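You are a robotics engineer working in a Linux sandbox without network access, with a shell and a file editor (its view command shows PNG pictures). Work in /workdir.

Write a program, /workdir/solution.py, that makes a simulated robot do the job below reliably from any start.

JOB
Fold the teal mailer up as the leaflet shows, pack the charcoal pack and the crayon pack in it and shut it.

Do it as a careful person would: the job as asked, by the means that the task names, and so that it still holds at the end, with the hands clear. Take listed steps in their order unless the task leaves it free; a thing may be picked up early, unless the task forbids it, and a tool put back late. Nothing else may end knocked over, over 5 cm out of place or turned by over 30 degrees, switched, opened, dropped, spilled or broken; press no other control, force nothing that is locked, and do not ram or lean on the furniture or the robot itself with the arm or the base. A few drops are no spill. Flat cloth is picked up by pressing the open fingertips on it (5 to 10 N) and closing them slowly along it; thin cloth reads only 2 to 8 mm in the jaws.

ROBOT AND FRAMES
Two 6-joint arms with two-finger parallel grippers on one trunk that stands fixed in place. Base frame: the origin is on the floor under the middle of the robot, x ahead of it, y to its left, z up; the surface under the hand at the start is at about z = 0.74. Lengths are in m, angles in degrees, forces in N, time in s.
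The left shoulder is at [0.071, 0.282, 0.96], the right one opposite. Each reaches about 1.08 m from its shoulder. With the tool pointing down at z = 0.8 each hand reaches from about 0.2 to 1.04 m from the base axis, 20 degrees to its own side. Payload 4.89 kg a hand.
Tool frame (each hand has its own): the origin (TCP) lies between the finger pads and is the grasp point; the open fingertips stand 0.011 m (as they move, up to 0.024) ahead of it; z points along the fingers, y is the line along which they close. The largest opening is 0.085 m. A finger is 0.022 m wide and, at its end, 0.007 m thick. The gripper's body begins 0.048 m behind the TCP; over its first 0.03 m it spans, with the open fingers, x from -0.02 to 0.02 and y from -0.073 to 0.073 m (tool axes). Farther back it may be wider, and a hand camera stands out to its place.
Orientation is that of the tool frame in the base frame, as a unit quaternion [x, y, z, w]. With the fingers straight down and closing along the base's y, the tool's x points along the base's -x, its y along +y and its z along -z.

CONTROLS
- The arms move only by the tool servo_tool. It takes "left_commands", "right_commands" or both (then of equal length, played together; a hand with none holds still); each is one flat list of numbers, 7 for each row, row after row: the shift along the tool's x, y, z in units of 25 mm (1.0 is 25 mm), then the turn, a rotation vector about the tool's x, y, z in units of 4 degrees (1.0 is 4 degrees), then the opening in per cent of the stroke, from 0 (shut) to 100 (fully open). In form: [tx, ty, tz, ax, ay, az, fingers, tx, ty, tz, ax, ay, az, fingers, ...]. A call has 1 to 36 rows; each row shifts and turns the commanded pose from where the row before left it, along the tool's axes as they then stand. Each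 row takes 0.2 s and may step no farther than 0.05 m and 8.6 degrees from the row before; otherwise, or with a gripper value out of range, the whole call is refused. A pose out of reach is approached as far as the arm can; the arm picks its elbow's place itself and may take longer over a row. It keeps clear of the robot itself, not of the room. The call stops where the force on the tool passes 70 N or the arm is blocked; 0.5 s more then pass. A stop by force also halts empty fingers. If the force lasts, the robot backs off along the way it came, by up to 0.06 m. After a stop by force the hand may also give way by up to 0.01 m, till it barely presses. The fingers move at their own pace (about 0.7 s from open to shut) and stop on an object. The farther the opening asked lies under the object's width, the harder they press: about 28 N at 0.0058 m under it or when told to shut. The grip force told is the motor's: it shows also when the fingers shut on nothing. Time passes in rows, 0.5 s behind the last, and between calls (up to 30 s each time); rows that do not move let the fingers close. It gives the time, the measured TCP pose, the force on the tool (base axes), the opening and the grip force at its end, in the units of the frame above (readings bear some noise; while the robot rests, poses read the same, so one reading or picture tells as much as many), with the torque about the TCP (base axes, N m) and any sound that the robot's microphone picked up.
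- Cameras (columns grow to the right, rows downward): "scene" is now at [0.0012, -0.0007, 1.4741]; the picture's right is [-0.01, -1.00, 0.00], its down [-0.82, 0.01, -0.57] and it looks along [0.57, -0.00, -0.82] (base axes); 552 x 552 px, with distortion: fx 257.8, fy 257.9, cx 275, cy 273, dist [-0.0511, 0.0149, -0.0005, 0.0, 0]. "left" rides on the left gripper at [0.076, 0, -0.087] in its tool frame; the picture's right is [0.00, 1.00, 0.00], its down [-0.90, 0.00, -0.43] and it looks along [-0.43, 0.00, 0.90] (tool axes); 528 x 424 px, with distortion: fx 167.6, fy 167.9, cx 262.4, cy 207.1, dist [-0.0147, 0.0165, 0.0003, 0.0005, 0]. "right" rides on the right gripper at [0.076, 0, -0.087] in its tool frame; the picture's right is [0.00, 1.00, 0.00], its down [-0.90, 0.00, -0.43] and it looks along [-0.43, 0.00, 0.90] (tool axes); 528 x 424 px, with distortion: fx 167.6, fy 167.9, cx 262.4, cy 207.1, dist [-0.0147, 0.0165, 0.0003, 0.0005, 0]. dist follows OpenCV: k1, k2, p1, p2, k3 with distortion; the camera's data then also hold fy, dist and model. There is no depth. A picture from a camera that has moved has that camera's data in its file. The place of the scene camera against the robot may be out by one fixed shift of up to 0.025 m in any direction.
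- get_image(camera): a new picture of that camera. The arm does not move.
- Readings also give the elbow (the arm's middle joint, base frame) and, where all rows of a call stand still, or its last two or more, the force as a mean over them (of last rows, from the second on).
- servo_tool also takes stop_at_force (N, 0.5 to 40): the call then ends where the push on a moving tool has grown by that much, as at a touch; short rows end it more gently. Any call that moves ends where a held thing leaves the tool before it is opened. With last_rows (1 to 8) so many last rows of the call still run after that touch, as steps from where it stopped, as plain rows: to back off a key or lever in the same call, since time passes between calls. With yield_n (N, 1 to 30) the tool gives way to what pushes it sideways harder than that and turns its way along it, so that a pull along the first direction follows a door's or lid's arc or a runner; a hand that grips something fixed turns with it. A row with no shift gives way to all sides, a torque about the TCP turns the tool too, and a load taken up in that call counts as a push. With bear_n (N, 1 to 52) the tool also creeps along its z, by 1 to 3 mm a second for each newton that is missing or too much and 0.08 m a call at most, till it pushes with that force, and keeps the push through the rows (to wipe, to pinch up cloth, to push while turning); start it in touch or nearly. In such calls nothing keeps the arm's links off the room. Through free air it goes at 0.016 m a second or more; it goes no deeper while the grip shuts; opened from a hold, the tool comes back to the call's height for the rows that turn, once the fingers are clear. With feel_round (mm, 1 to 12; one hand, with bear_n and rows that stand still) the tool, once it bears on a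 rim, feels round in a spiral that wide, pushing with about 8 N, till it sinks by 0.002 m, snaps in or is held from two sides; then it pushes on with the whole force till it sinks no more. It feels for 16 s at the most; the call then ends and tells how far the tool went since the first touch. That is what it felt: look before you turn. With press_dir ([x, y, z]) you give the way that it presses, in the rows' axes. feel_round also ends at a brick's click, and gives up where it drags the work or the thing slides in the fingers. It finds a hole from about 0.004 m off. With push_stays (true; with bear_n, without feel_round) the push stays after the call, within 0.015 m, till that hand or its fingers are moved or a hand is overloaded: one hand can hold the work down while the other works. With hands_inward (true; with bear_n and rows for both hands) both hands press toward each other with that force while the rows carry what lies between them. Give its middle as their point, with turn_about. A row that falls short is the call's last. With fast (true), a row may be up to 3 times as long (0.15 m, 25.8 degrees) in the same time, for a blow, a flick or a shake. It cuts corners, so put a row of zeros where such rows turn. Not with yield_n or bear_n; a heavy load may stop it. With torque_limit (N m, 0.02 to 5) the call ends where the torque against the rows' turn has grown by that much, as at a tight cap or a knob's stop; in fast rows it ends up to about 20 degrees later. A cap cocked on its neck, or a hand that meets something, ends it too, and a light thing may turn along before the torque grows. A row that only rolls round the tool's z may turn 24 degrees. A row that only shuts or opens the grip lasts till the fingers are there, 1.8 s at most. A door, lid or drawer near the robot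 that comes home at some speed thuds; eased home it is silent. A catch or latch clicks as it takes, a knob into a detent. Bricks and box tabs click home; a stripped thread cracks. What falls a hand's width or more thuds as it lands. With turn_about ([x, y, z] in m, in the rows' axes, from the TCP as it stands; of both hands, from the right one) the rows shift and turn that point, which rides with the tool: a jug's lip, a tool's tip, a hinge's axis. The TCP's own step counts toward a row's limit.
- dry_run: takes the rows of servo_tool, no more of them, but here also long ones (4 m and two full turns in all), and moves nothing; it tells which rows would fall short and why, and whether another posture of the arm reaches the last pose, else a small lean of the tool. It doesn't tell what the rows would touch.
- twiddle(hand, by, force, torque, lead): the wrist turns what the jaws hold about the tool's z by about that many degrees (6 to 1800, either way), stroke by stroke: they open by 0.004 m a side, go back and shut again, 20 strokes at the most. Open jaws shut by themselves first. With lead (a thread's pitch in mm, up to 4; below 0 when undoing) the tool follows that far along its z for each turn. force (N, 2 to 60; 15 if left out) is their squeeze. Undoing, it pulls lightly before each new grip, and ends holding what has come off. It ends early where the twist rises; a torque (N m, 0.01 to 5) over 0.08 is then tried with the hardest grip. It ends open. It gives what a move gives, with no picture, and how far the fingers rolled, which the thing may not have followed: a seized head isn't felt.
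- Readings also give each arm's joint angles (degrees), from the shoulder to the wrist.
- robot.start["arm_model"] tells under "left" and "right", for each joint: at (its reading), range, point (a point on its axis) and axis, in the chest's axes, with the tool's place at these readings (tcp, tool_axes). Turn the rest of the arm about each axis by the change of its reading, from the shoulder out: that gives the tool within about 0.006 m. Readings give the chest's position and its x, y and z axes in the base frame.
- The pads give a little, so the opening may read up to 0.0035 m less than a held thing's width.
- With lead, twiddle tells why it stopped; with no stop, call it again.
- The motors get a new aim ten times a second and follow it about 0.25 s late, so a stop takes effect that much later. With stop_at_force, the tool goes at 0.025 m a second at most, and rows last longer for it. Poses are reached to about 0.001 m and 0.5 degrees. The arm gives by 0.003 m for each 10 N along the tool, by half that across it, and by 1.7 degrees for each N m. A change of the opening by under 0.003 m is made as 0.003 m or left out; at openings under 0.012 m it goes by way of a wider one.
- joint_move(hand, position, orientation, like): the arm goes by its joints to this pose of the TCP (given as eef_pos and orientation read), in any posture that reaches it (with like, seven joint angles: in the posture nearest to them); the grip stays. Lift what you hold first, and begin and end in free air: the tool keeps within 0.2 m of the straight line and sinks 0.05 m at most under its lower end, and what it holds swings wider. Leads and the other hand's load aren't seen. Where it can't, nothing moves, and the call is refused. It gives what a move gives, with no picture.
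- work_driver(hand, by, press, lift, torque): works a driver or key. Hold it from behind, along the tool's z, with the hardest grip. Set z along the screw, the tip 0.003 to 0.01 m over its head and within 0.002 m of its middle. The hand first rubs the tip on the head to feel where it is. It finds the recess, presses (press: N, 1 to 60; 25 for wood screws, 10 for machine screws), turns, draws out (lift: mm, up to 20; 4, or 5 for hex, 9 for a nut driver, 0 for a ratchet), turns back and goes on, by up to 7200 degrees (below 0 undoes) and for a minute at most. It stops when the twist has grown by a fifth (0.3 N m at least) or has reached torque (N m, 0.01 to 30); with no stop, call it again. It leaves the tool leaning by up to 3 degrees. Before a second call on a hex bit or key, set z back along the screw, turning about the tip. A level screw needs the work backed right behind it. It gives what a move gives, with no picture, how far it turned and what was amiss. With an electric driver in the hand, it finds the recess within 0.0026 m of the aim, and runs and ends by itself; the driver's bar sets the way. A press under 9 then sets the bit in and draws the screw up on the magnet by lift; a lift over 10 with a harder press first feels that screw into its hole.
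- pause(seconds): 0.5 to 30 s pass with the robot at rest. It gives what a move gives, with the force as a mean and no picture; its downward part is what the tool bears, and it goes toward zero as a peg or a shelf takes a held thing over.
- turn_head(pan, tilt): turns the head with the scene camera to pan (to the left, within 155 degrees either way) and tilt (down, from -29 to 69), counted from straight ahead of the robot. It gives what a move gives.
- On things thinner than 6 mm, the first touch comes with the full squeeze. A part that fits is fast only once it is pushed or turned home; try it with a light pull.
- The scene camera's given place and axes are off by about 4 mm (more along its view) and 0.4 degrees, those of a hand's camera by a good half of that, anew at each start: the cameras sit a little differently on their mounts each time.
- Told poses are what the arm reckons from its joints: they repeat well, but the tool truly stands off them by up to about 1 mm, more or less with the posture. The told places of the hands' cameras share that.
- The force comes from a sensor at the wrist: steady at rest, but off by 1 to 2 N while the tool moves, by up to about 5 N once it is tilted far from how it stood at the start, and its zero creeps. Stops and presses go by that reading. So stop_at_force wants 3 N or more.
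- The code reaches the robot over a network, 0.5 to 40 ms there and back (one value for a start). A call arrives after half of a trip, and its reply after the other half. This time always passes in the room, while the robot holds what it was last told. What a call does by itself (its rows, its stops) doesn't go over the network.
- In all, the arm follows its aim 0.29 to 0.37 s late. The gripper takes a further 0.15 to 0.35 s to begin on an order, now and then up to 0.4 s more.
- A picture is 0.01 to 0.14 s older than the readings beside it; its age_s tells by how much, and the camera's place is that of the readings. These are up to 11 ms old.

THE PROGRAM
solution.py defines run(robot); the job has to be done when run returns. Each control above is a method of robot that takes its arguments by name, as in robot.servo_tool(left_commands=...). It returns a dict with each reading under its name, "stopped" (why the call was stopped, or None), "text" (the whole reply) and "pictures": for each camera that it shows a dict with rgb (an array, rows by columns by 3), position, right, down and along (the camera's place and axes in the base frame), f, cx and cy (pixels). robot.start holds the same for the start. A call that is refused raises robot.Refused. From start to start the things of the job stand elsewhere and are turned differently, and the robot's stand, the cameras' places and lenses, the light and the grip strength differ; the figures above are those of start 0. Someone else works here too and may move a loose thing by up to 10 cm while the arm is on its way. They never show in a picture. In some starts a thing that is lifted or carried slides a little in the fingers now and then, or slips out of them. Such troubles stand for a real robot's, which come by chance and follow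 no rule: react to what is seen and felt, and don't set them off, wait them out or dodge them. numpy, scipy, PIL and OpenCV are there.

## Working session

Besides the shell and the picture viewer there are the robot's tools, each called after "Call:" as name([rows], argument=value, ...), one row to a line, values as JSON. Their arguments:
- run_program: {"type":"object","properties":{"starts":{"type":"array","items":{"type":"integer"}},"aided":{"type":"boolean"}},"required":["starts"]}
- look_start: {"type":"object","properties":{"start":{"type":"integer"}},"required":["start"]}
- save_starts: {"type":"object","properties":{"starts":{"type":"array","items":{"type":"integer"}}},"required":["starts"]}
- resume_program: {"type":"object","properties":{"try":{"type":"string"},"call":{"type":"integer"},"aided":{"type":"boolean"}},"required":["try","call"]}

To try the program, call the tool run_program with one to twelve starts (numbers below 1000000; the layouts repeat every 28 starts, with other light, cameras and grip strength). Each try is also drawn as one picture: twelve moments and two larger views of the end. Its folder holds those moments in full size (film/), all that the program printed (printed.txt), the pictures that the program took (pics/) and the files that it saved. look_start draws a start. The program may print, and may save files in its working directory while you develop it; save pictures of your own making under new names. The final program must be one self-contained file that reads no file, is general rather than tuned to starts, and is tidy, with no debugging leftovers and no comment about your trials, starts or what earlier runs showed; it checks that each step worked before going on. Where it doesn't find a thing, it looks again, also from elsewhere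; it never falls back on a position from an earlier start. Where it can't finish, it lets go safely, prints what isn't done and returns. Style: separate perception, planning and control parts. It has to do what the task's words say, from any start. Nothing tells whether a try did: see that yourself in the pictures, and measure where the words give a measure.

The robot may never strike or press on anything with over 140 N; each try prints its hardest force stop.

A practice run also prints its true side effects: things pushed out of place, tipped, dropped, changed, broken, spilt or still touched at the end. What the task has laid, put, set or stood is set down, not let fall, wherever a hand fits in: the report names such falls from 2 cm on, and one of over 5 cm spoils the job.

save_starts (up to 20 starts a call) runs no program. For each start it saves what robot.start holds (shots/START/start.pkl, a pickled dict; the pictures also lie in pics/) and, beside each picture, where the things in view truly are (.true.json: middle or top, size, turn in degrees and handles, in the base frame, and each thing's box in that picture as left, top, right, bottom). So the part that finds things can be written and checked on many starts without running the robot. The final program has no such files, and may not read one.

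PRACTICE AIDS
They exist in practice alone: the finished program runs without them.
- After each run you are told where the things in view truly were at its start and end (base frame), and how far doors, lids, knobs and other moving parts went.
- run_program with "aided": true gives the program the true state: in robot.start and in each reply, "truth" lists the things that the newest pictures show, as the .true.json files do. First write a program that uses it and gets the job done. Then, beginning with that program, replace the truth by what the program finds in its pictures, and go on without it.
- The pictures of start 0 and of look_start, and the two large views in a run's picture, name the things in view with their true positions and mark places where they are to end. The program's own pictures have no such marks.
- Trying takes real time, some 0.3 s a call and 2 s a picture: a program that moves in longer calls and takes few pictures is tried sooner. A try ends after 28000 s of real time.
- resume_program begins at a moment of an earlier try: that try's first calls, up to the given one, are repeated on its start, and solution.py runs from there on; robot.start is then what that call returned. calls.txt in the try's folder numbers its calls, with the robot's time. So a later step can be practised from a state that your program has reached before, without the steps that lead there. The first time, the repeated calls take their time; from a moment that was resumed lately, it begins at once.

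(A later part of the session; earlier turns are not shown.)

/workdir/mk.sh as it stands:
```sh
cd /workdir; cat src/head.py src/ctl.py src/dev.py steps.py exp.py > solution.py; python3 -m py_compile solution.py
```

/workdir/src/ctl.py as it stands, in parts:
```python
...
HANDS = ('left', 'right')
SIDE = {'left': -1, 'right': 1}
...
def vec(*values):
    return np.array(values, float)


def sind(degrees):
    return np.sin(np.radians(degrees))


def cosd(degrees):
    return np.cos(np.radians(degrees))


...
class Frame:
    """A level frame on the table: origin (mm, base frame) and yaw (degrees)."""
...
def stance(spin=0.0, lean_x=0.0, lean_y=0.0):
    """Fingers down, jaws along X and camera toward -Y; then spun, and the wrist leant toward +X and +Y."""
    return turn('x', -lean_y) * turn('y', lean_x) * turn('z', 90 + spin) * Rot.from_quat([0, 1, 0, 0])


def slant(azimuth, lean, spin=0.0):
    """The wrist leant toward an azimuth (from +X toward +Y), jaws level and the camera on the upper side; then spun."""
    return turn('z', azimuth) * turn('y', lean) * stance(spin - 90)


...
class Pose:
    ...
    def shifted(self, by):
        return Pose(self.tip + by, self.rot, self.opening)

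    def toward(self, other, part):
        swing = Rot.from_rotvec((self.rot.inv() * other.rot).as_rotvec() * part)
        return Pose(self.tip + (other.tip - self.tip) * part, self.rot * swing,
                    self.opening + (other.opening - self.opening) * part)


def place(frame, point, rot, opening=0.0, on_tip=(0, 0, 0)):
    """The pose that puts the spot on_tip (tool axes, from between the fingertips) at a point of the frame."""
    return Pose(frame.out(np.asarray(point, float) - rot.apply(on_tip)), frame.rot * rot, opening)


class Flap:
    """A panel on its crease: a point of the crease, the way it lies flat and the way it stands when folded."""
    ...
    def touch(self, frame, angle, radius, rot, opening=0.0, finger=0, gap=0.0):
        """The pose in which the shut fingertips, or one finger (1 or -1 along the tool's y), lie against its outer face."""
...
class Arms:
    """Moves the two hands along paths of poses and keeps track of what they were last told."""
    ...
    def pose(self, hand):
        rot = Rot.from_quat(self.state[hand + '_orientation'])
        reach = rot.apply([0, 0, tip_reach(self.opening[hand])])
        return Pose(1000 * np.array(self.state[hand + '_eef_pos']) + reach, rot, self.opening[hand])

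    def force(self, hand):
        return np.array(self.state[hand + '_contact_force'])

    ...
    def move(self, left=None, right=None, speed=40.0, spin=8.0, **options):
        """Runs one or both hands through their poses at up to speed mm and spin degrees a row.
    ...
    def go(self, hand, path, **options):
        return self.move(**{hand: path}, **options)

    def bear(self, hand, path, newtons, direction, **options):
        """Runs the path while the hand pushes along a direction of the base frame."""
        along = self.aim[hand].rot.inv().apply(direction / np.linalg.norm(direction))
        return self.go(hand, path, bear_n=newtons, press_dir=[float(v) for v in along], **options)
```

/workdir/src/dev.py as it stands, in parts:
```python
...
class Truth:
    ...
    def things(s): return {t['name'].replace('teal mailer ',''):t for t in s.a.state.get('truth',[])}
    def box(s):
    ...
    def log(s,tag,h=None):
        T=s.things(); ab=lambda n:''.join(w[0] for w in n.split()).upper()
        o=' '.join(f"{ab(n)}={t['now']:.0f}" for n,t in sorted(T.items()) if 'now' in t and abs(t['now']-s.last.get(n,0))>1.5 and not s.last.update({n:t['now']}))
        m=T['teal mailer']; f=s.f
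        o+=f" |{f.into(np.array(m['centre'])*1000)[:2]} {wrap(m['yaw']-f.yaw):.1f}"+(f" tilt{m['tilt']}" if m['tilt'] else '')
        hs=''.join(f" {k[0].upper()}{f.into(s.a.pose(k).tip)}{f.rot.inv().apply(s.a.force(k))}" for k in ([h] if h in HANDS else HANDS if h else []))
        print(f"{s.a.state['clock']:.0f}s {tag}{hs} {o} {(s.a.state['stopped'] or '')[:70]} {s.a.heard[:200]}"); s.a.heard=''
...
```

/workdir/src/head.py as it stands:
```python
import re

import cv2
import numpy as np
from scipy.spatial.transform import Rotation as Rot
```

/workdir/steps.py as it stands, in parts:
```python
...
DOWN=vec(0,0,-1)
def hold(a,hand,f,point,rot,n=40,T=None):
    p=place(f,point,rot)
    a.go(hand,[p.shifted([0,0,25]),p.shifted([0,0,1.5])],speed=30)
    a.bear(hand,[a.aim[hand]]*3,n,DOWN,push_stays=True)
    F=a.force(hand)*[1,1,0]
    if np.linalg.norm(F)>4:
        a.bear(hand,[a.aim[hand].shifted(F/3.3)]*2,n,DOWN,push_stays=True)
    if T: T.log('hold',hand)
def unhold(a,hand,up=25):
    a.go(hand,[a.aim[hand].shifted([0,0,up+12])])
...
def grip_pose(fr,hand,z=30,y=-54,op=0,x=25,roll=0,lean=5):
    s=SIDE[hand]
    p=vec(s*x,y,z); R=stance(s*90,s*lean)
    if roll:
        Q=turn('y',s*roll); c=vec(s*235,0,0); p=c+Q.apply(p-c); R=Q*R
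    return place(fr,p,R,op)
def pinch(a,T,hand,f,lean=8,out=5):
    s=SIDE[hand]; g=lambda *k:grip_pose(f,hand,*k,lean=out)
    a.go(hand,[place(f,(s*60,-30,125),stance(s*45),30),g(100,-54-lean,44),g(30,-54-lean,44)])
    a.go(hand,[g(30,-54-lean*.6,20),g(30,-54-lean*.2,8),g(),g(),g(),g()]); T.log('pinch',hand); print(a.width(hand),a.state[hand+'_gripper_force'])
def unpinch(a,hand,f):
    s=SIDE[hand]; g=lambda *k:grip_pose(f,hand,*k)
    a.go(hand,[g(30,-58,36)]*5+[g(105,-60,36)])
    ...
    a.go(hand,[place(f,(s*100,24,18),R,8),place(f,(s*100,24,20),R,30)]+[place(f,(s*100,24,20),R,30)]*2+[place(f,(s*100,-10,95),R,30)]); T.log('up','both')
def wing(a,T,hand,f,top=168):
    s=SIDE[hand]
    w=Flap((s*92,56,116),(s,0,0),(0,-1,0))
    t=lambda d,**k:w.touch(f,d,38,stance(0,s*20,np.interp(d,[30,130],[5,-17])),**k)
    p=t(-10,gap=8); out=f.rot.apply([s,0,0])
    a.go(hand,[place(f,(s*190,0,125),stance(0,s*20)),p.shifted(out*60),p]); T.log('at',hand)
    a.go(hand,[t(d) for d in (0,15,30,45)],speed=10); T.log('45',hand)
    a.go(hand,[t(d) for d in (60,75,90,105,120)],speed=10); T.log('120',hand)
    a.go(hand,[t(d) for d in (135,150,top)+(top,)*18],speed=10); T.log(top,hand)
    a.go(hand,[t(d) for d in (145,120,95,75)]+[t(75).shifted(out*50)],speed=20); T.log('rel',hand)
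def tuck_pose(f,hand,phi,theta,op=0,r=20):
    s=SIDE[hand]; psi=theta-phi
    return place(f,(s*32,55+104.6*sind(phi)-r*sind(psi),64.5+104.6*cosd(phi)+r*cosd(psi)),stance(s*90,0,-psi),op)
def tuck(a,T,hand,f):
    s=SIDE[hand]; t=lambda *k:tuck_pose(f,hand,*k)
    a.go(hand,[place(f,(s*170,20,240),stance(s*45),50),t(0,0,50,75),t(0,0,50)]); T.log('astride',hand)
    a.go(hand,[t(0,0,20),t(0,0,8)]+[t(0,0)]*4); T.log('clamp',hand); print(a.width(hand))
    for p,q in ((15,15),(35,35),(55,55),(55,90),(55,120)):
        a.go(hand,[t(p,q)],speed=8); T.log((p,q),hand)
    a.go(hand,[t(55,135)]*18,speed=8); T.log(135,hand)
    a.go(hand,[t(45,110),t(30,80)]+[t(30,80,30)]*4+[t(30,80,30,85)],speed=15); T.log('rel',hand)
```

Call:
resume_program(try="037_start0", call=121, aided=true)

```text
start 0: the program ran to its end; ended at 331 s after 27 calls; force stops 1, the hardest at 90 N; side effects: home box front is still touched; home box flap is still touched; picture: runs/038_start0/film.png
truly, at the start (base frame, m): teal mailer middle [0.58, -0.016, 0.741], turned -84.0 degrees; charcoal pack middle [0.652, 0.329, 0.748], turned 64.0 degrees; teal mailer inside top [0.584, -0.016, 0.743], turned -84.0 degrees; crayon pack middle [0.484, -0.329, 0.748], turned 147.0 degrees; teal mailer right inner wall middle [0.602, -0.219, 0.741], turned to 0.0 degrees (shut 90.0, open 0.0); teal mailer right wall top middle [0.598, -0.185, 0.741], turned to 0.0 degrees (shut 90.0, open 0.0); teal mailer right front ear middle [0.51, -0.148, 0.741], turned to -0.0 degrees (shut 90.0, open 0.0); teal mailer right outer wall middle [0.595, -0.15, 0.741], turned to -0.0 degrees (shut 90.0, open 0.0); teal mailer left inner wall middle [0.559, 0.187, 0.741], turned to 0.0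 degrees (shut 90.0, open 0.0); teal mailer left lid wing middle [0.737, 0.116, 0.741], turned to 0.0 degrees (shut 90.0, open 0.0); teal mailer left back ear middle [0.651, 0.116, 0.741], turned to 0.0 degrees (shut 90.0, open 0.0); teal mailer left wall top middle [0.563, 0.153, 0.741], turned to 0.0 degrees (shut 90.0, open 0.0); teal mailer right back ear middle [0.677, -0.13, 0.741], turned to 0.0 degrees (shut 90.0, open 0.0); teal mailer left outer wall middle [0.566, 0.118, 0.741], turned to -0.0 degrees (shut 90.0, open 0.0); teal mailer front wall middle [0.496, -0.025, 0.741], turned to 0.0 degrees (shut 90.0, open 0.0); teal mailer right lid wing middle [0.761, -0.113, 0.741], turned to 0.0 degrees (shut 90.0, open 0.0)
truly, at the end (base frame, m): teal mailer middle [0.529, 0.007, 0.756], turned -107.0 degrees; charcoal pack middle [0.652, 0.329, 0.748], turned 64.0 degrees; teal mailer inside top [0.533, 0.006, 0.759], turned -107.0 degrees; crayon pack middle [0.484, -0.329, 0.748], turned 147.0 degrees; teal mailer front wall middle [0.473, 0.025, 0.775], turned to 91.2 degrees (shut 90.0, open 0.0); teal mailer left front ear middle [0.525, 0.114, 0.776], turned to 89.5 degrees (shut 90.0, open 0.0); teal mailer tuck flap middle [0.493, 0.024, 0.937], turned to 4.6 degrees (shut 90.0, open 0.0); teal mailer left inner wall middle [0.551, 0.102, 0.784], turned to 87.7 degrees (shut 90.0, open 0.0); teal mailer lid middle [0.538, 0.008, 0.872], turned to 20.5 degrees (shut 90.0, open 0.0); teal mailer back wall middle [0.573, -0.005, 0.799], turned to 91.2 degrees (shut 90.0, open 0.0); teal mailer left outer wall middle [0.553, 0.109, 0.784], turned to 89.6 degrees (shut 90.0, open 0.0); teal mailer left wall top middle [0.546, 0.109, 0.815], turned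 to 91.6 degrees (shut 90.0, open 0.0); teal mailer right outer wall middle [0.492, -0.089, 0.79], turned to 89.6 degrees (shut 90.0, open 0.0); teal mailer right wall top middle [0.487, -0.083, 0.82], turned to 92.1 degrees (shut 90.0, open 0.0); teal mailer right lid wing middle [0.494, -0.094, 0.868], turned to 38.5 degrees (shut 90.0, open 0.0); teal mailer left lid wing middle [0.556, 0.115, 0.86], turned to 47.7 degrees (shut 90.0, open 0.0)
truly, parts that move: teal mailer right inner wall turns from 90 (shut) to 0 (open) degrees: 0 at the start, 0 to 87.8 on the way, 87.2 at the end; teal mailer right wall top turns from 90 (shut) to 0 (open) degrees: 0 at the start, 0 to 94.4 on the way, 92.1 at the end; teal mailer right front ear turns from 90 (shut) to 0 (open) degrees: -0 at the start, -0 to 90.1 on the way, 89.5 at the end; teal mailer right outer wall turns from 90 (shut) to 0 (open) degrees: -0 at the start, -0 to 90.5 on the way, 89.6 at the end; teal mailer left inner wall turns from 90 (shut) to 0 (open) degrees: 0 at the start, 0 to 110.2 on the way, 87.7 at the end; teal mailer left lid wing turns from 90 (shut) to 0 (open) degrees: 0 at the start, 0 to 100 on the way, 47.7 at the end; teal mailer left back ear turns from 90 (shut) to 0 (open) degrees: 0 at the start, 0 to 0 on the way, 0 at the end; teal mailer left wall top turns from 90 (shut) to 0 (open) degrees: 0 at the start, 0 to 91.9 on the way, 91.6 at the end
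265s 0 BW=89 FW=89 LFE=90 LIW=88 LOW=90 LWT=91 RFE=90 RIW=87 ROW=90 RWT=92 |[0.4 0. ] -0.5  
270s at L[-125.3   84.1  116.2][-1.  -0.1  0.4]  |[-0.6 -0. ] -0.5  
272s 45 L[-129.3   39.3  116.7][-2.3  2.3  0.9] BW=91 FW=91 LLW=22 L=7 |[-0.6 -0. ] 0.5 tilt2  
275s 120 L[-86.8  16.9 120.5][-16.9  -0.7   7.7] FW=89 LLW=90 L=22 |[2.4 3. ] -2.5 tilt6  
280s 168 L[-61.4  37.2 126.3][-23.6  -1.   19. ] BW=89 LLW=100 L=24 |[16.3  9.2] -10.5 tilt8  
282s rel L[-161.8   22.1  115.6][-0.9 -0.4 -0.4] BW=90 LLW=56 L=11 |[3.4 0. ] -0.5 tilt2  
286s off  |[4.4 0. ] -0.5  
294s pinch L[-25.5 -54.6  30.3][-1.1 -0.   0.3]  |[ 0. -1.] 0.0  
2.9 23.2
295s bear L[-25.5 -54.4  30.1][-1.5 -2.1 10.8]  |[ 0. -1.] 0.0  
298s at R[126.3  84.1 116.3][-1.1 -0.2  1.7]  |[0. 0.] 0.0  
300s 45 R[129.3  39.6 116. ][0.4 1.1 3. ] FW=91 L=16 RLW=12 |[0. 0.] 0.0 tilt1  
302s 120 R[ 93.7  21.  122.6][34.5 10.6 14.9] L=21 RLW=68 RWT=94 |[-8.   0.9] 1.0 tilt4  
308s 168 R[ 62.   37.9 122.7][20.   2.4 15.9] RIW=86 RLW=71 |[-34.    1.4] 7.0 tilt3  
311s rel R[162.4  22.3 115.8][-1.3 -0.6  2.5] L=11 RLW=39 |[-26.   -1.5] 0.0  
315s astride R[ 32.4  55.7 188.5][-0.5  0.1  0.6] TF=16 |[-26.   -0.5] 0.0  
317s clamp R[ 32.5  56.2 188.4][-0.4 -0.1 -0.1]  |[-26.   -0.5] 0.0  
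0.0
318s (15, 15) R[ 32.2  83.5 185. ][-0.4 -0.   0.4]  |[-26.   -0.5] 0.0  
320s (35, 35) R[ 32.6 115.8 169.7][-0.3 -0.2  0.7]  |[-26.   -0.5] 0.0  
322s (55, 55) R[ 32.2 141.9 144.3][ 0.  -0.1  0.4]  |[-26.   -0.5] 0.0  
324s (55, 90) R[ 32.3 130.6 141.2][ 1.  -0.4  2.1]  |[-26.   -0.5] 0.0  
325s (55, 120) R[ 34.7 127.2 151.3][ 1.5 17.3 31.2] FW=86 L=22 |[-24.   -0.4] -2.0   SHORT right 19
327s 135 R[ 38.1 119.7 165.4][ 2.1 -0.1  8.4] BW=88 L=25 RWT=92 |[-22.8 -10.4] -3.0 tilt1 stopped in row 5 (right hand): the force on the tool passed its limit  
331s rel R[ 32.6  42.6 211.2][3.3 7.8 3.5] BW=91 FW=91 L=20 TF=5 |[ -9.8 -13.2] -16.0 tilt13  
{'front wall': 91.2, 'left front ear': 89.5, 'tuck flap': 4.6, 'left inner wall': 87.7, 'lid': 20.5, 'back wall': 91.2, 'left outer wall': 89.6, 'right front ear': 89.5, 'left wall top': 91.6, 'right inner wall': 87.2, 'right outer wall': 89.6, 'right wall top': 92.1}
```

```bash
cd /workdir && python3 - <<'E'
s=open('/workdir/steps.py').read()
i=s.index('def wing('); j=s.index('def tuck_pose')
s=s[:i]+'''def wing(a,T,hand,f,top=160):
    s=SIDE[hand]
    def t(d,**k):
        give=np.interp(d,[0,15,120,150],[0,-9*cosd(15),5,8])
        w=Flap((s*92,55.5+give,115),(s,0,0),(0,-1,0))
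        return w.touch(f,d,42,slant(90-90*s+s*np.interp(d,[-30,30,125,155],[10,5,-20,-35]),50),**k)
    p=t(-10,gap=8); out=f.rot.apply([s,0,0])
    a.go(hand,[place(f,(s*200,20,125),slant(90-90*s,35,s*40)),p.shifted(out*50),p]); T.log('at',hand)
    for ds in ((0,15),(30,45),(60,75),(90,105),(120,135),(150,top)+(top,)*18):
        if a.go(hand,[t(d) for d in ds],speed=10) or np.linalg.norm(a.force(hand))>12: T.log('jam',hand); raise SystemExit
        T.log(ds[1],hand)
    a.go(hand,[t(d) for d in (145,120,95,75)]+[t(75).shifted(out*50)],speed=20); T.log('rel',hand)
'''+s[j:]
open('/workdir/steps.py','w').write(s)
E
cat > exp.py <<'E'
def run(robot):
    a=Arms(robot); T=Truth(a); f=T.box(); a.opening={'left':30,'right':0}; a.aim={h:a.pose(h) for h in HANDS}
    T.log('0')
    a.bear('right',[a.aim['right']]*4,12,DOWN,push_stays=True)
    a.go('left',place(f,(-150,-20,125),stance(0,-10,-10)))
    wing(a,T,'left',f)
    print({n:t['now'] for n,t in T.things().items() if 'now' in t})
E
sh mk.sh
```

```text
(no output)
```

Call:
resume_program(try="037_start0", call=121, aided=true)

```text
start 0: the program ran to its end; ended at 286 s after 10 calls; force stops 0; side effects: home box front is still touched; picture: runs/039_start0/film.png
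truly, at the start (base frame, m): teal mailer middle [0.58, -0.016, 0.741], turned -84.0 degrees; charcoal pack middle [0.652, 0.329, 0.748], turned 64.0 degrees; teal mailer inside top [0.584, -0.016, 0.743], turned -84.0 degrees; crayon pack middle [0.484, -0.329, 0.748], turned 147.0 degrees; teal mailer right inner wall middle [0.602, -0.219, 0.741], turned to 0.0 degrees (shut 90.0, open 0.0); teal mailer right wall top middle [0.598, -0.185, 0.741], turned to 0.0 degrees (shut 90.0, open 0.0); teal mailer right front ear middle [0.51, -0.148, 0.741], turned to -0.0 degrees (shut 90.0, open 0.0); teal mailer right outer wall middle [0.595, -0.15, 0.741], turned to -0.0 degrees (shut 90.0, open 0.0); teal mailer left inner wall middle [0.559, 0.187, 0.741], turned to 0.0 degrees (shut 90.0, open 0.0); teal mailer left lid wing middle [0.737, 0.116, 0.741], turned to 0.0 degrees (shut 90.0, open 0.0); teal mailer left back ear middle [0.651, 0.116, 0.741], turned to 0.0 degrees (shut 90.0, open 0.0); teal mailer left wall top middle [0.563, 0.153, 0.741], turned to 0.0 degrees (shut 90.0, open 0.0); teal mailer right back ear middle [0.677, -0.13, 0.741], turned to 0.0 degrees (shut 90.0, open 0.0); teal mailer left outer wall middle [0.566, 0.118, 0.741], turned to -0.0 degrees (shut 90.0, open 0.0); teal mailer front wall middle [0.496, -0.025, 0.741], turned to 0.0 degrees (shut 90.0, open 0.0); teal mailer right lid wing middle [0.761, -0.113, 0.741], turned to 0.0 degrees (shut 90.0, open 0.0)
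truly, at the end (base frame, m): teal mailer middle [0.543, 0.002, 0.742], turned -91.0 degrees; charcoal pack middle [0.652, 0.329, 0.748], turned 64.0 degrees; teal mailer inside top [0.547, 0.002, 0.743], turned -91.0 degrees; crayon pack middle [0.484, -0.329, 0.748], turned 147.0 degrees; teal mailer front wall middle [0.488, 0.002, 0.773], turned to 89.3 degrees (shut 90.0, open 0.0); teal mailer right front ear middle [0.511, -0.098, 0.772], turned to 89.5 degrees (shut 90.0, open 0.0); teal mailer right inner wall middle [0.541, -0.095, 0.773], turned to 87.5 degrees (shut 90.0, open 0.0); teal mailer right wall top middle [0.541, -0.098, 0.804], turned to 91.9 degrees (shut 90.0, open 0.0); teal mailer left lid wing middle [0.577, 0.092, 0.858], turned to 92.8 degrees (shut 90.0, open 0.0); teal mailer right outer wall middle [0.541, -0.102, 0.773], turned to 89.6 degrees (shut 90.0, open 0.0); teal mailer left wall top middle [0.544, 0.102, 0.805], turned to 90.8 degrees (shut 90.0, open 0.0); teal mailer back wall middle [0.597, 0.001, 0.773], turned to 89.1 degrees (shut 90.0, open 0.0); teal mailer left outer wall middle [0.544, 0.105, 0.773], turned to 89.6 degrees (shut 90.0, open 0.0); teal mailer left inner wall middle [0.544, 0.098, 0.774], turned to 88.6 degrees (shut 90.0, open 0.0); teal mailer lid middle [0.6, 0.001, 0.857], turned to -1.5 degrees (shut 90.0, open 0.0); teal mailer left front ear middle [0.513, 0.102, 0.772], turned to 89.5 degrees (shut 90.0, open 0.0)
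truly, parts that move: teal mailer right inner wall turns from 90 (shut) to 0 (open) degrees: 0 at the start, 0 to 87.5 on the way, 87.5 at the end; teal mailer right wall top turns from 90 (shut) to 0 (open) degrees: 0 at the start, 0 to 92 on the way, 91.9 at the end; teal mailer right front ear turns from 90 (shut) to 0 (open) degrees: -0 at the start, -0 to 89.5 on the way, 89.5 at the end; teal mailer right outer wall turns from 90 (shut) to 0 (open) degrees: -0 at the start, -0 to 89.6 on the way, 89.6 at the end; teal mailer left inner wall turns from 90 (shut) to 0 (open) degrees: 0 at the start, 0 to 88.6 on the way, 88.6 at the end; teal mailer left lid wing turns from 90 (shut) to 0 (open) degrees: 0 at the start, 0 to 162.1 on the way, 92.8 at the end; teal mailer left back ear turns from 90 (shut) to 0 (open) degrees: 0 at the start, 0 to 0 on the way, 0 at the end; teal mailer left wall top turns from 90 (shut) to 0 (open) degrees: 0 at the start, 0 to 90.9 on the way, 90.8 at the end
265s 0 BW=89 FW=89 LFE=90 LIW=88 LOW=90 LWT=91 RFE=90 RIW=87 ROW=90 RWT=92 |[0.4 0. ] -0.5  
272s at L[-130.6   79.3  115.9][-2.3 -0.2  1. ]  |[-0.6 -0. ] -0.5  
273s 15 L[-135.1   46.3  116.1][-1.4  1.6  1. ] BW=91 LLW=11 L=5 |[-0.6 -0. ] 0.5 tilt1  
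275s 45 L[-129.9   29.1  115.3][-4.   1.1 -0.4] FW=91 LLW=32 |[-0.6 -0. ] 0.5 tilt2  
276s 75 L[-113.6   16.8  115.9][-4.   1.4 -0.8] LLW=68 L=3 |[-0.6 -0. ] 0.5 tilt2  
278s 105 L[-90.3  15.9 116.4][-4.4 -0.3  0. ] LLW=109 |[-0.6 -0. ] -0.5 tilt2  
279s 135 L[-69.8  25.  115.5][-2.9 -1.4  0.3] FW=89 LLW=141 L=-1 |[-0.6  1. ] -0.5  
284s 160 L[-56.3  38.  115.7][-1.7 -2.  -0.1] BW=89 LLW=162 L=-3 |[-0.6  1. ] -0.5  
286s rel L[-163.2   16.4  115.9][-1.2 -0.7  0.6] LLW=93 |[-0.6  1. ] -0.5  
{'front wall': 89.3, 'right front ear': 89.5, 'right inner wall': 87.5, 'right wall top': 91.9, 'left lid wing': 92.8, 'right outer wall': 89.6, 'left wall top': 90.8, 'back wall': 89.1, 'left outer wall': 89.6, 'left inner wall': 88.6, 'lid': -1.5, 'left front ear': 89.5}
```

```bash
cd /workdir && python3 - <<'E'
s=open('/workdir/steps.py').read()
s=s.replace("""        a.go(hand,[t(p,q)],speed=8); T.log((p,q),hand)
""","""        a.go(hand,[t(p,q)],speed=8); T.log((p,q),'both')
        if np.linalg.norm(a.force(hand))>15: raise SystemExit
""").replace("((15,15),(35,35),(55,55),(55,90),(55,120))","((15,15),(35,35),(55,55),(55,90),(55,105),(55,120))")
open('/workdir/steps.py','w').write(s)
E
cat > exp.py <<'E'
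def run(robot):
    a=Arms(robot); T=Truth(a); f=T.box(); a.opening={'left':0,'right':0}; a.aim={h:a.pose(h) for h in HANDS}; a.pressed.add('right')
    unpinch(a,'right',f)
    a.move(right=[place(f,(190,-30,130),stance(45,10))],left=place(f,(-170,-50,125),stance(-20,-10))); T.log('off')
    f=T.box(); pinch(a,T,'left',f,lean=1,out=15)
    a.bear('left',[a.aim['left']]*4,12,DOWN,push_stays=True); T.log('bear','left')
    a.go('right',[place(f,(190,-30,130),stance(0,10))])
    wing(a,T,'right',f)
    a.go('right',[place(f,(190,0,200),stance(-20,20))])
    tuck(a,T,'right',f)
    print({n:t['now'] for n,t in T.things().items() if 'now' in t})
E
sh mk.sh; tail -1 runs/039_start0/calls.txt
```

```text
131 286.3 s servo_tool
```

Call:
resume_program(try="039_start0", call=131, aided=true)

```text
start 0: the program ran to its end; ended at 346 s after 25 calls; force stops 0; side effects: home box front is still touched; picture: runs/040_start0/film.png
truly, at the start (base frame, m): teal mailer middle [0.58, -0.016, 0.741], turned -84.0 degrees; charcoal pack middle [0.652, 0.329, 0.748], turned 64.0 degrees; teal mailer inside top [0.584, -0.016, 0.743], turned -84.0 degrees; crayon pack middle [0.484, -0.329, 0.748], turned 147.0 degrees; teal mailer right inner wall middle [0.602, -0.219, 0.741], turned to 0.0 degrees (shut 90.0, open 0.0); teal mailer right wall top middle [0.598, -0.185, 0.741], turned to 0.0 degrees (shut 90.0, open 0.0); teal mailer right front ear middle [0.51, -0.148, 0.741], turned to -0.0 degrees (shut 90.0, open 0.0); teal mailer right outer wall middle [0.595, -0.15, 0.741], turned to -0.0 degrees (shut 90.0, open 0.0); teal mailer left inner wall middle [0.559, 0.187, 0.741], turned to 0.0 degrees (shut 90.0, open 0.0); teal mailer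 left lid wing middle [0.737, 0.116, 0.741], turned to 0.0 degrees (shut 90.0, open 0.0); teal mailer left back ear middle [0.651, 0.116, 0.741], turned to 0.0 degrees (shut 90.0, open 0.0); teal mailer left wall top middle [0.563, 0.153, 0.741], turned to 0.0 degrees (shut 90.0, open 0.0); teal mailer right back ear middle [0.677, -0.13, 0.741], turned to 0.0 degrees (shut 90.0, open 0.0); teal mailer left outer wall middle [0.566, 0.118, 0.741], turned to -0.0 degrees (shut 90.0, open 0.0); teal mailer front wall middle [0.496, -0.025, 0.741], turned to 0.0 degrees (shut 90.0, open 0.0); teal mailer right lid wing middle [0.761, -0.113, 0.741], turned to 0.0 degrees (shut 90.0, open 0.0)
truly, at the end (base frame, m): teal mailer middle [0.545, 0.002, 0.742], turned -91.0 degrees; charcoal pack middle [0.652, 0.329, 0.748], turned 64.0 degrees; teal mailer inside top [0.549, 0.002, 0.743], turned -91.0 degrees; crayon pack middle [0.484, -0.329, 0.748], turned 147.0 degrees; teal mailer front wall middle [0.49, 0.003, 0.773], turned to 89.5 degrees (shut 90.0, open 0.0); teal mailer left front ear middle [0.516, 0.103, 0.772], turned to 89.5 degrees (shut 90.0, open 0.0); teal mailer tuck flap middle [0.623, 0.001, 0.917], turned to 75.6 degrees (shut 90.0, open 0.0); teal mailer left inner wall middle [0.546, 0.099, 0.774], turned to 89.1 degrees (shut 90.0, open 0.0); teal mailer left wall top middle [0.546, 0.103, 0.805], turned to 90.2 degrees (shut 90.0, open 0.0); teal mailer left outer wall middle [0.546, 0.106, 0.773], turned to 89.6 degrees (shut 90.0, open 0.0); teal mailer back wall middle [0.598, 0.002, 0.773], turned to 90.8 degrees (shut 90.0, open 0.0); teal mailer right lid wing middle [0.599, -0.09, 0.862], turned to 91.1 degrees (shut 90.0, open 0.0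); teal mailer lid middle [0.621, 0.001, 0.852], turned to -27.3 degrees (shut 90.0, open 0.0); teal mailer right front ear middle [0.513, -0.097, 0.772], turned to 89.5 degrees (shut 90.0, open 0.0); teal mailer right inner wall middle [0.543, -0.094, 0.773], turned to 88.4 degrees (shut 90.0, open 0.0); teal mailer right wall top middle [0.543, -0.098, 0.804], turned to 91.0 degrees (shut 90.0, open 0.0)
truly, parts that move: teal mailer right inner wall turns from 90 (shut) to 0 (open) degrees: 0 at the start, 0 to 88.4 on the way, 88.4 at the end; teal mailer right wall top turns from 90 (shut) to 0 (open) degrees: 0 at the start, 0 to 92 on the way, 91 at the end; teal mailer right front ear turns from 90 (shut) to 0 (open) degrees: -0 at the start, -0 to 91.1 on the way, 89.5 at the end; teal mailer right outer wall turns from 90 (shut) to 0 (open) degrees: -0 at the start, -0 to 89.6 on the way, 89.6 at the end; teal mailer left inner wall turns from 90 (shut) to 0 (open) degrees: 0 at the start, 0 to 89.1 on the way, 89.1 at the end; teal mailer left lid wing turns from 90 (shut) to 0 (open) degrees: 0 at the start, 0 to 162.1 on the way, 92.7 at the end; teal mailer left back ear turns from 90 (shut) to 0 (open) degrees: 0 at the start, 0 to 0 on the way, 0 at the end; teal mailer left wall top turns from 90 (shut) to 0 (open) degrees: 0 at the start, 0 to 90.9 on the way, 90.2 at the end
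292s off FW=89 LFE=90 LIW=89 LLW=93 LOW=90 LWT=91 RFE=90 RIW=88 ROW=90 RWT=92 |[-0.4  0.2] -0.2  
298s pinch L[-25.1 -53.5  30.2][-0.6 -0.   0.5] BW=89 |[-0.4  0.2] -0.2  
2.9 23.6
300s bear L[-25.1 -53.3  30.1][-2.7 -3.  12.8]  |[-0.4  0.2] -0.2  
305s at R[130.8  79.  115.2][-2.7 -1.1  3.3]  |[-0.4  0.2] -0.2  
306s 15 R[135.3  46.8 115.6][-2.6  0.3  3.9] BW=91 FW=91 L=6 RLW=12 |[-0.4  0.2] -0.2 tilt1  
308s 45 R[130.6  28.8 115.1][-0.9 -0.   3.1] RLW=33 |[0.6 0.3] -0.2 tilt2  
309s 75 R[114.3  16.8 115.7][-0.2 -0.   3.6] RLW=67 |[0.6 0.3] -0.2 tilt2  
311s 105 R[ 90.2  15.3 115.7][-0.2 -1.6  4.3] L=2 RLW=108 |[-0.5  1.2] -0.2 tilt1  
312s 135 R[ 70.7  24.8 115.6][ 0.2 -2.5  4.1] L=-1 RLW=137 |[-0.5  1.2] -0.2  
317s 160 R[ 56.5  38.2 115.8][-0.2 -3.2  4.4] BW=89 L=-3 RLW=159 |[-0.5  1.2] 0.8  
319s rel R[163.1  15.9 115.6][-2.3 -2.1  4. ] RLW=91 |[-0.5  1.2] 0.8  
326s astride R[ 31.8  54.4 189.9][-0.5 -0.3  0.4]  |[-0.5  1.2] -0.2  
329s clamp R[ 31.8  54.8 189.4][-0.1 -0.1  0.5] L=1 |[-0.5  1.2] -0.2  
2.9
330s (15, 15) L[-24.7 -52.6  29.9][-2.   0.4 11.1] R[ 31.8  80.9 186.9][ 0.4 -2.7  4. ] BW=86 L=-8 TF=10 |[-0.5  1.2] -0.2  
332s (35, 35) L[-24.7 -52.6  29.9][-1.4  0.7 10.8] R[ 31.6 114.6 174.4][-2.6 -0.6  9.8] BW=85 L=-25 TF=29 |[-0.5  1.2] -0.2  
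334s (55, 55) L[-24.7 -52.6  29.9][-1.1  0.1 11.7] R[ 31.7 141.3 148.3][-2.5  1.7  6.8] BW=88 L=-50 TF=52 |[-0.5  1.2] -0.2  
335s (55, 90) L[-24.7 -52.7  29.8][-2.4  0.3 11.4] R[ 31.7 130.  143.8][2.7 0.7 7.1] TF=88 |[-0.5  1.2] -0.2  
336s (55, 105) L[-24.7 -52.7  29.8][-1.6  0.5 11. ] R[ 31.9 126.  139.9][ 1.7 -0.2  8.1] TF=103 |[-0.5  1.2] -0.2  
338s (55, 120) L[-24.7 -52.7  29.8][-1.8  0.2 11.4] R[ 31.7 123.2 135.3][ 2.3 -1.   7.8] TF=118 |[-0.5  1.2] -0.2  
342s 135 R[ 30.7 121.5 131.4][-4.8  0.7  9.8] RFE=91 TF=133 |[-2.5  3.2] -0.2  the right forearm leant on something, up to 31 N
346s rel R[ 32.7  42.1 210.1][ 1.7 -1.4  2.1] BW=91 FW=90 L=-27 RFE=90 TF=76 |[-0.5  2.2] -0.2  the right forearm leant on something, up to 25 N
{'front wall': 89.5, 'left front ear': 89.5, 'tuck flap': 75.6, 'left inner wall': 89.1, 'left wall top': 90.2, 'left outer wall': 89.6, 'back wall': 90.8, 'right lid wing': 91.1, 'lid': -27.3, 'right front ear': 89.5, 'right inner wall': 88.4, 'right wall top': 91.0}
```

```bash
cd /workdir && ls runs/040_start0/film; python3 - <<'E'
import cv2,glob,numpy as np
f=sorted(glob.glob('/workdir/runs/040_start0/film/*.png'))[-3:-1]
cv2.imwrite('/workdir/v/a.png',np.hstack([cv2.imread(x) for x in f]))
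E
python3 - <<'E'
import pickle,pprint
s=pickle.load(open('/workdir/shots/0/start.pkl','rb')); 
m=s['arm_model']['right']
print(m if not isinstance(m,dict) else {k:v for k,v in m.items()})
E
```

```text
00_263s.png
01_278s.png
02_278s.png
03_292s.png
04_292s.png
05_308s.png
06_308s.png
07_326s.png
08_326s.png
09_346s.png
10_346s.png
11_346s.png
{'at': [2.01, 1.17, 0.0, 104.36, 105.55, 89.97, 2.1], 'range': [[-170.0, 170.0], [-95.0, 112.0], [0.0, 0.0], [2.0, 164.0], [-66.0, 273.0], [-170.0, 170.0], [-175.0, 175.0]], 'point': [[0.06, -0.42, 0.0], [0.0552, -0.2821, 0.0], [0.0552, -0.2821, 0.0], [0.0684, -0.4127, 0.4249], [0.4459, -0.3994, 0.32], [0.4414, -0.2725, 0.32], [0.5414, -0.2689, 0.22]], 'axis': [[0.0, 0.0, 1.0], [-0.0351, 0.9994, 0.0], [0.0, 0.0, 0.0], [-0.0351, 0.9994, 0.0], [0.0351, -0.9994, 0.0], [-0.9994, -0.0351, -0.0003], [0.0003, 0.0005, -1.0]], 'slides': [False, False, False, False, False, False, False], 'tcp': [0.5414, -0.2689, 0.078], 'tool_axes': [[-1.0, 0.0015, -0.0003], [0.0015, 1.0, 0.0005], [0.0003, 0.0005, -1.0]]}
```

View /workdir/v/a.png

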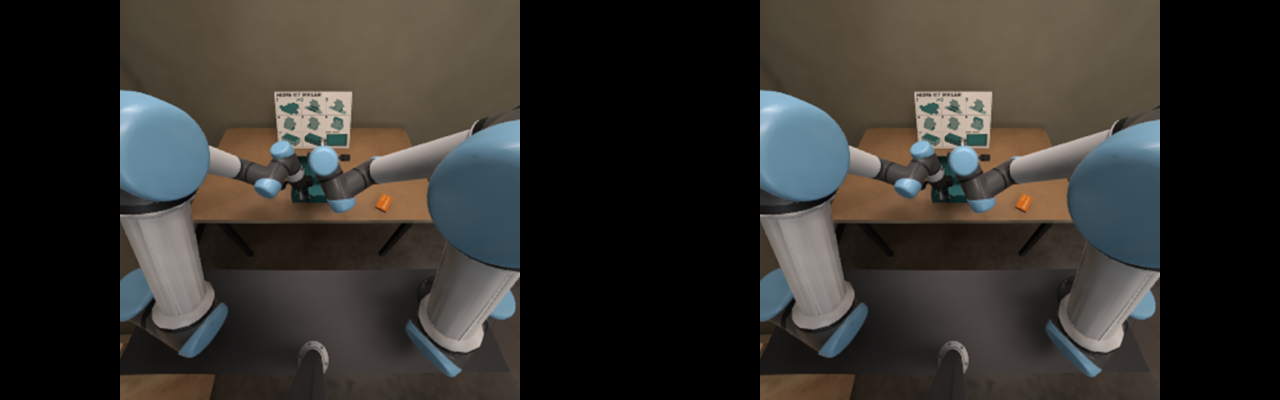

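```bash
cd /workdir && cat > kin.py <<'E'
import pickle
exec(open('/workdir/src/head.py').read()+open('/workdir/src/ctl.py').read())
from scipy.optimize import least_squares
S=pickle.load(open('/workdir/shots/0/start.pkl','rb')); np.set_printoptions(precision=0,suppress=True,linewidth=200)
IDX=[0,1,3,4,5,6]
def fk(hand,q):
    m=S['arm_model'][hand]; R=Rot.identity(); t=np.zeros(3); pts=[]
    for i,x in zip(IDX,q):
        p=R.apply(1000*np.array(m['point'][i]))+t; ax=R.apply(m['axis'][i]); Q=Rot.from_rotvec(ax/np.linalg.norm(ax)*(x-m['at'][i]),degrees=True)
        R=Q*R; t=Q.apply(t-p)+p; pts.append(p+[0,0,960])
    return R.apply(1000*np.array(m['tcp']))+t+[0,0,960], R*Rot.from_matrix(np.array(m['tool_axes']).T), pts
def ik(hand,pose,q0=None):
    if q0 is None: q0=[S['arm_model'][hand]['at'][i] for i in IDX]
    def r(q):
        p,R,_=fk(hand,q); return np.r_[p-pose.tcp,200*(R.inv()*pose.rot).as_rotvec()]
    s=least_squares(r,q0); return s.x,np.abs(s.fun).max()
def follow(hand,poses,q=None,n=4):
    if q is None: q,_=ik(hand,poses[0])
    for a,b in zip(poses,poses[1:]):
        for k in range(n): q,e=ik(hand,a.toward(b,(k+1)/n),q)
    return q,e
def show(hand,poses,tag=''):
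    q,e=follow(hand,[poses[0]]+poses); p,R,pts=fk(hand,q); wc=p-R.apply([0,0,242])
    print(tag,'q',q,'err %.1f'%e,'elbow',pts[2],'w1',pts[3],'w2',pts[4],'centre',wc)
E
python3 - <<'E'
exec(open('/workdir/kin.py').read()+open('/workdir/steps.py').read())
f=Frame([545,2,740],-91)
for p,q in ((55,120),(55,135),(70,135),(75,135),(65,125)):
    show('right',[place(f,(32,55,190),stance(0)),tuck_pose(f,'right',0,0),tuck_pose(f,'right',p,q)],(p,q))
show('left',[place(f,(-32,55,190),stance(0)),grip_pose(f,'left',lean=15)])
E
```

```text
(55, 120) q [ 33.  46. 109. 216. 120. -74.] err 0.0 elbow [ 315. -249. 1254.] w1 [ 453. -161.  898.] w2 [385. -54. 898.] centre [426. -28. 985.]
(55, 135) q [ 34.  58. 104. 239. 124. -83.] err 0.0 elbow [ 354. -214. 1188.] w1 [ 457. -145.  816.] w2 [386. -39. 816.] centre [403. -28. 914.]
(70, 135) q [ 32.  50. 107. 218. 119. -75.] err 0.0 elbow [ 333. -243. 1234.] w1 [ 464. -162.  874.] w2 [397. -54. 874.] centre [438. -28. 961.]
(75, 135) q [ 31.  48. 107. 210. 117. -73.] err 0.0 elbow [ 326. -252. 1246.] w1 [ 470. -166.  892.] w2 [404. -57. 892.] centre [453. -28. 975.]
(65, 125) q [ 31.  45. 108. 209. 118. -72.] err 0.0 elbow [ 314. -257. 1260.] w1 [ 464. -166.  909.] w2 [398. -58. 909.] centre [446. -28. 992.]
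 q [ 22.  28. 117. 150.  76. -68.] err 0.0 elbow [ 239.  339. 1337.] w1 [ 449.  252. 1017.] w2 [ 401.  135. 1017.] centre [ 493.   97. 1027.]
```

```bash
cd /workdir
cat >> steps.py <<'E'
def lid_pose(f,hand,L,theta=None,a=30,b=30,lean=0,op=85):
    s=SIDE[hand]; C=vec(54-104.6*sind(L),64.5+104.6*cosd(L))
    P1=C+a*vec(sind(L),-cosd(L))+1.5*vec(cosd(L),sind(L))
    if theta is None:
        if L+lean<0: P1[0]=C[0]+2
        P2=P1-op*vec(cosd(lean),-sind(lean))
    else:
        A=L+theta; P2=C+b*vec(-sind(A),cosd(A))+1.5*vec(cosd(A),sind(A))
        op=np.linalg.norm(P1-P2); lean=np.degrees(np.arctan2(P2[1]-P1[1],P1[0]-P2[0]))
    return place(f,(s*25,*(P1+P2)/2),stance(s*90,s*5,lean),op)
def shut(a,T,hand,f,rest=-27):
    s=SIDE[hand]; other=HANDS[s<0]; p=lambda *k,**kw:lid_pose(f,hand,*k,**kw)
    R=slant(90+90*s,20)
    a.go(other,place(f,(-s*112,-15,95),R))
    hold(a,other,f,(-s*109,-15,68),R,n=15,T=T)
    a.go(hand,[p(rest-14,a=14).shifted([0,0,70]),p(rest-14,a=14)]); T.log('behind',hand)
    a.go(hand,[p(L,a=14) for L in (rest,-15,0)],speed=10); T.log(0,'both')
    a.go(hand,[p(15,a=22),p(30,a=30,lean=12,op=75)],speed=10); T.log(30,'both')
    for L,th in ((35,75),(42,95),(48,114),(55,114),(62,114),(68,112)):
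        a.go(hand,[p(L,th)]*2,speed=8); T.log((L,th),hand)
        if np.linalg.norm(a.force(hand))>20: raise SystemExit
    a.go(hand,[p(68,lean=-20,op=55),p(68,lean=-10,op=70)],speed=10); T.log('open',hand)
    for L in (78,86,90,93,96):
        a.go(hand,[p(L,lean=-10,op=70,a=22)]*2,speed=6); T.log(L,hand)
    a.go(hand,[p(96,lean=-10,op=70,a=22)]*15); T.log('dwell',hand)
    a.go(hand,[p(80,lean=-10,op=70,a=22),a.aim[hand].shifted([0,0,90])],speed=8); T.log('off',hand)
E
cat > exp.py <<'E'
def run(robot):
    a=Arms(robot); T=Truth(a); f=T.box(); a.opening={'left':0,'right':30}; a.aim={h:a.pose(h) for h in HANDS}; a.pressed.add('left')
    a.go('right',place(f,(40,70,250),stance(90,5),85))
    unpinch(a,'left',f); f=T.box()
    shut(a,T,'right',f)
    unhold(a,'left',60); robot.pause(seconds=10); a.go('right',a.aim['right']); T.log('end')
    print({n:t['now'] for n,t in T.things().items() if 'now' in t}); robot.get_image(camera='left')
E
sh mk.sh; tail -1 runs/040_start0/calls.txt
```

```text
156 346.2 s servo_tool
```

Call:
resume_program(try="040_start0", call=156, aided=true)

```text
start 0: the program ran to its end; ended at 400 s after 27 calls; force stops 0; side effects: none; picture: runs/041_start0/film.png
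truly, at the start (base frame, m): teal mailer middle [0.58, -0.016, 0.741], turned -84.0 degrees; charcoal pack middle [0.652, 0.329, 0.748], turned 64.0 degrees; teal mailer inside top [0.584, -0.016, 0.743], turned -84.0 degrees; crayon pack middle [0.484, -0.329, 0.748], turned 147.0 degrees; teal mailer right inner wall middle [0.602, -0.219, 0.741], turned to 0.0 degrees (shut 90.0, open 0.0); teal mailer right wall top middle [0.598, -0.185, 0.741], turned to 0.0 degrees (shut 90.0, open 0.0); teal mailer right front ear middle [0.51, -0.148, 0.741], turned to -0.0 degrees (shut 90.0, open 0.0); teal mailer right outer wall middle [0.595, -0.15, 0.741], turned to -0.0 degrees (shut 90.0, open 0.0); teal mailer left inner wall middle [0.559, 0.187, 0.741], turned to 0.0 degrees (shut 90.0, open 0.0); teal mailer left lid wing middle [0.737, 0.116, 0.741], turned to 0.0 degrees (shut 90.0, open 0.0); teal mailer left back ear middle [0.651, 0.116, 0.741], turned to 0.0 degrees (shut 90.0, open 0.0); teal mailer left wall top middle [0.563, 0.153, 0.741], turned to 0.0 degrees (shut 90.0, open 0.0); teal mailer right back ear middle [0.677, -0.13, 0.741], turned to 0.0 degrees (shut 90.0, open 0.0); teal mailer left outer wall middle [0.566, 0.118, 0.741], turned to -0.0 degrees (shut 90.0, open 0.0); teal mailer front wall middle [0.496, -0.025, 0.741], turned to 0.0 degrees (shut 90.0, open 0.0); teal mailer right lid wing middle [0.761, -0.113, 0.741], turned to 0.0 degrees (shut 90.0, open 0.0)
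truly, at the end (base frame, m): teal mailer middle [0.395, 0.088, 0.795], turned -123.0 degrees; charcoal pack middle [0.652, 0.329, 0.748], turned 64.0 degrees; teal mailer inside top [0.396, 0.087, 0.791], turned -123.0 degrees; crayon pack middle [0.484, -0.329, 0.748], turned 147.0 degrees; teal mailer front wall middle [0.419, 0.073, 0.851], turned to 89.7 degrees (shut 90.0, open 0.0); teal mailer left wall top middle [0.502, 0.138, 0.799], turned to 90.2 degrees (shut 90.0, open 0.0); teal mailer left inner wall middle [0.475, 0.151, 0.797], turned to 89.1 degrees (shut 90.0, open 0.0); teal mailer left outer wall middle [0.478, 0.157, 0.797], turned to 89.6 degrees (shut 90.0, open 0.0); teal mailer right wall top middle [0.392, -0.03, 0.799], turned to 90.9 degrees (shut 90.0, open 0.0); teal mailer right front ear middle [0.364, -0.011, 0.827], turned to 89.5 degrees (shut 90.0, open 0.0); teal mailer right lid wing middle [0.444, -0.054, 0.767], turned to 90.9 degrees (shut 90.0, open 0.0); teal mailer left lid wing middle [0.548, 0.105, 0.766], turned to 74.8 degrees (shut 90.0, open 0.0); teal mailer tuck flap middle [0.544, -0.01, 0.768], turned to 74.7 degrees (shut 90.0, open 0.0); teal mailer right inner wall middle [0.368, -0.01, 0.797], turned to 88.4 degrees (shut 90.0, open 0.0); teal mailer right outer wall middle [0.364, -0.015, 0.797], turned to 89.6 degrees (shut 90.0, open 0.0); teal mailer lid middle [0.493, 0.024, 0.743], turned to -5.5 degrees (shut 90.0, open 0.0)
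truly, parts that move: teal mailer right inner wall turns from 90 (shut) to 0 (open) degrees: 0 at the start, 0 to 88.4 on the way, 88.4 at the end; teal mailer right wall top turns from 90 (shut) to 0 (open) degrees: 0 at the start, 0 to 91.9 on the way, 90.9 at the end; teal mailer right front ear turns from 90 (shut) to 0 (open) degrees: -0 at the start, -0 to 91.1 on the way, 89.5 at the end; teal mailer right outer wall turns from 90 (shut) to 0 (open) degrees: -0 at the start, -0 to 89.6 on the way, 89.6 at the end; teal mailer left inner wall turns from 90 (shut) to 0 (open) degrees: 0 at the start, 0 to 89.1 on the way, 89.1 at the end; teal mailer left lid wing turns from 90 (shut) to 0 (open) degrees: 0 at the start, 0 to 92.8 on the way, 74.8 at the end; teal mailer left back ear turns from 90 (shut) to 0 (open) degrees: 0 at the start, 0 to 0 on the way, 0 at the end; teal mailer left wall top turns from 90 (shut) to 0 (open) degrees: 0 at the start, 0 to 90.8 on the way, 90.2 at the end
358s hold L[-73.9 -34.8  80.5][-0.4 -0.2  0. ] BW=91 FW=90 LFE=90 LIW=89 LLW=93 LWT=90 L=-27 RFE=90 RIW=88 RLW=91 RWT=91 TF=76 |[0.3 0. ] 0.0  left hand out of reach, approached as far as the arm can: row 14 (row 14: joint 6 at its end (1 is at the shoulder); short by 0.004 m and 5.0 degrees) SHORT left 42left hand out of reach, approached a
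359s behind R[ 24.8  82.2 131.8][-0.9 -0.1  0.8] RBE=90 |[0.3 0. ] 0.0  
362s 0 L[-73.8 -34.8  65.7][-0.3 -0.3  0. ] R[ 25.   13.2 155.8][0.5 0.  0.3] L=-24 TF=74 |[-19.1 -34.3] -17.0  
363s 30 L[-73.8 -34.8  65.7][ 0.  -0.4 -0.1] R[ 24.7 -18.7 139. ][-0.2  0.1  2.2] L=-31 TF=70 |[-50.6 -62.9] -33.0  
365s (35, 75) R[ 25.2 -11.3 134.5][-1.4 -0.  -0.4] TF=58 |[ -58.9 -102. ] -23.0 tilt14  
367s (42, 95) R[ 25.  -16.3 122.3][-0.3  0.5  0.2] L=-24 |[ -71.7 -112.3] -28.0 tilt20  
368s (48, 114) R[ 25.  -16.2 114. ][0.5 3.  5.3] L=-10 TF=68 |[ -75.4 -129.3] -28.0 tilt36  
370s (55, 114) R[ 24.8 -22.7 102.5][ 0.1 -0.4  1.7] LLW=75 L=-7 TF=74 |[ -76.  -154.3] -26.0 tilt54  
372s (62, 114) R[ 25.2 -26.8  92.8][ 0.8 -1.1  2.1]  |[ -87.8 -163.6] -30.0 tilt59  
373s (68, 112) R[ 24.7 -29.6  84.7][ 1.2 -1.3  2.4]  |[ -94.7 -169.7] -32.0 tilt63  
374s open R[ 25.3 -49.7  88.3][ 0.  -1.   0.9]  |[ -83.  -151.5] -32.0 tilt87  
376s 78 R[ 25.1 -61.3  77. ][ 0.  -0.4  0.9]  |[ -83.  -151.5] -32.0 tilt87  
377s 86 R[ 25.1 -62.8  66.1][-0.1 -0.8  1.5] ROW=90 |[ -83.  -151.5] -32.0 tilt87  
378s 90 R[ 25.4 -63.9  60. ][-0.2 -0.5  1.2]  |[ -83.  -151.5] -32.0 tilt87  
380s 93 R[ 25.1 -64.   55.9][ 0.1 -0.5  1.1]  |[ -83.  -151.5] -32.0 tilt87  
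381s 96 R[ 25.1 -62.9  51.6][ 0.3 -0.8  1.6]  |[ -83.  -151.5] -32.0 tilt87  
384s dwell R[ 25.1 -62.9  51.6][ 0.  -0.5  1.5]  |[ -83.  -151.5] -32.0 tilt87  
387s off R[ 25.2 -62.6 140.7][ 0.3 -0.8  0.6]  |[ -83.  -151.5] -32.0 tilt87  
400s end  |[ -83.  -151.5] -32.0 tilt87  
{'front wall': 89.7, 'left front ear': 89.5, 'left wall top': 90.2, 'left inner wall': 89.1, 'right wall top': 90.9, 'right front ear': 89.5, 'right lid wing': 90.9, 'left lid wing': 74.8, 'tuck flap': 74.7, 'right inner wall': 88.4, 'right outer wall': 89.6, 'lid': -5.5}
```

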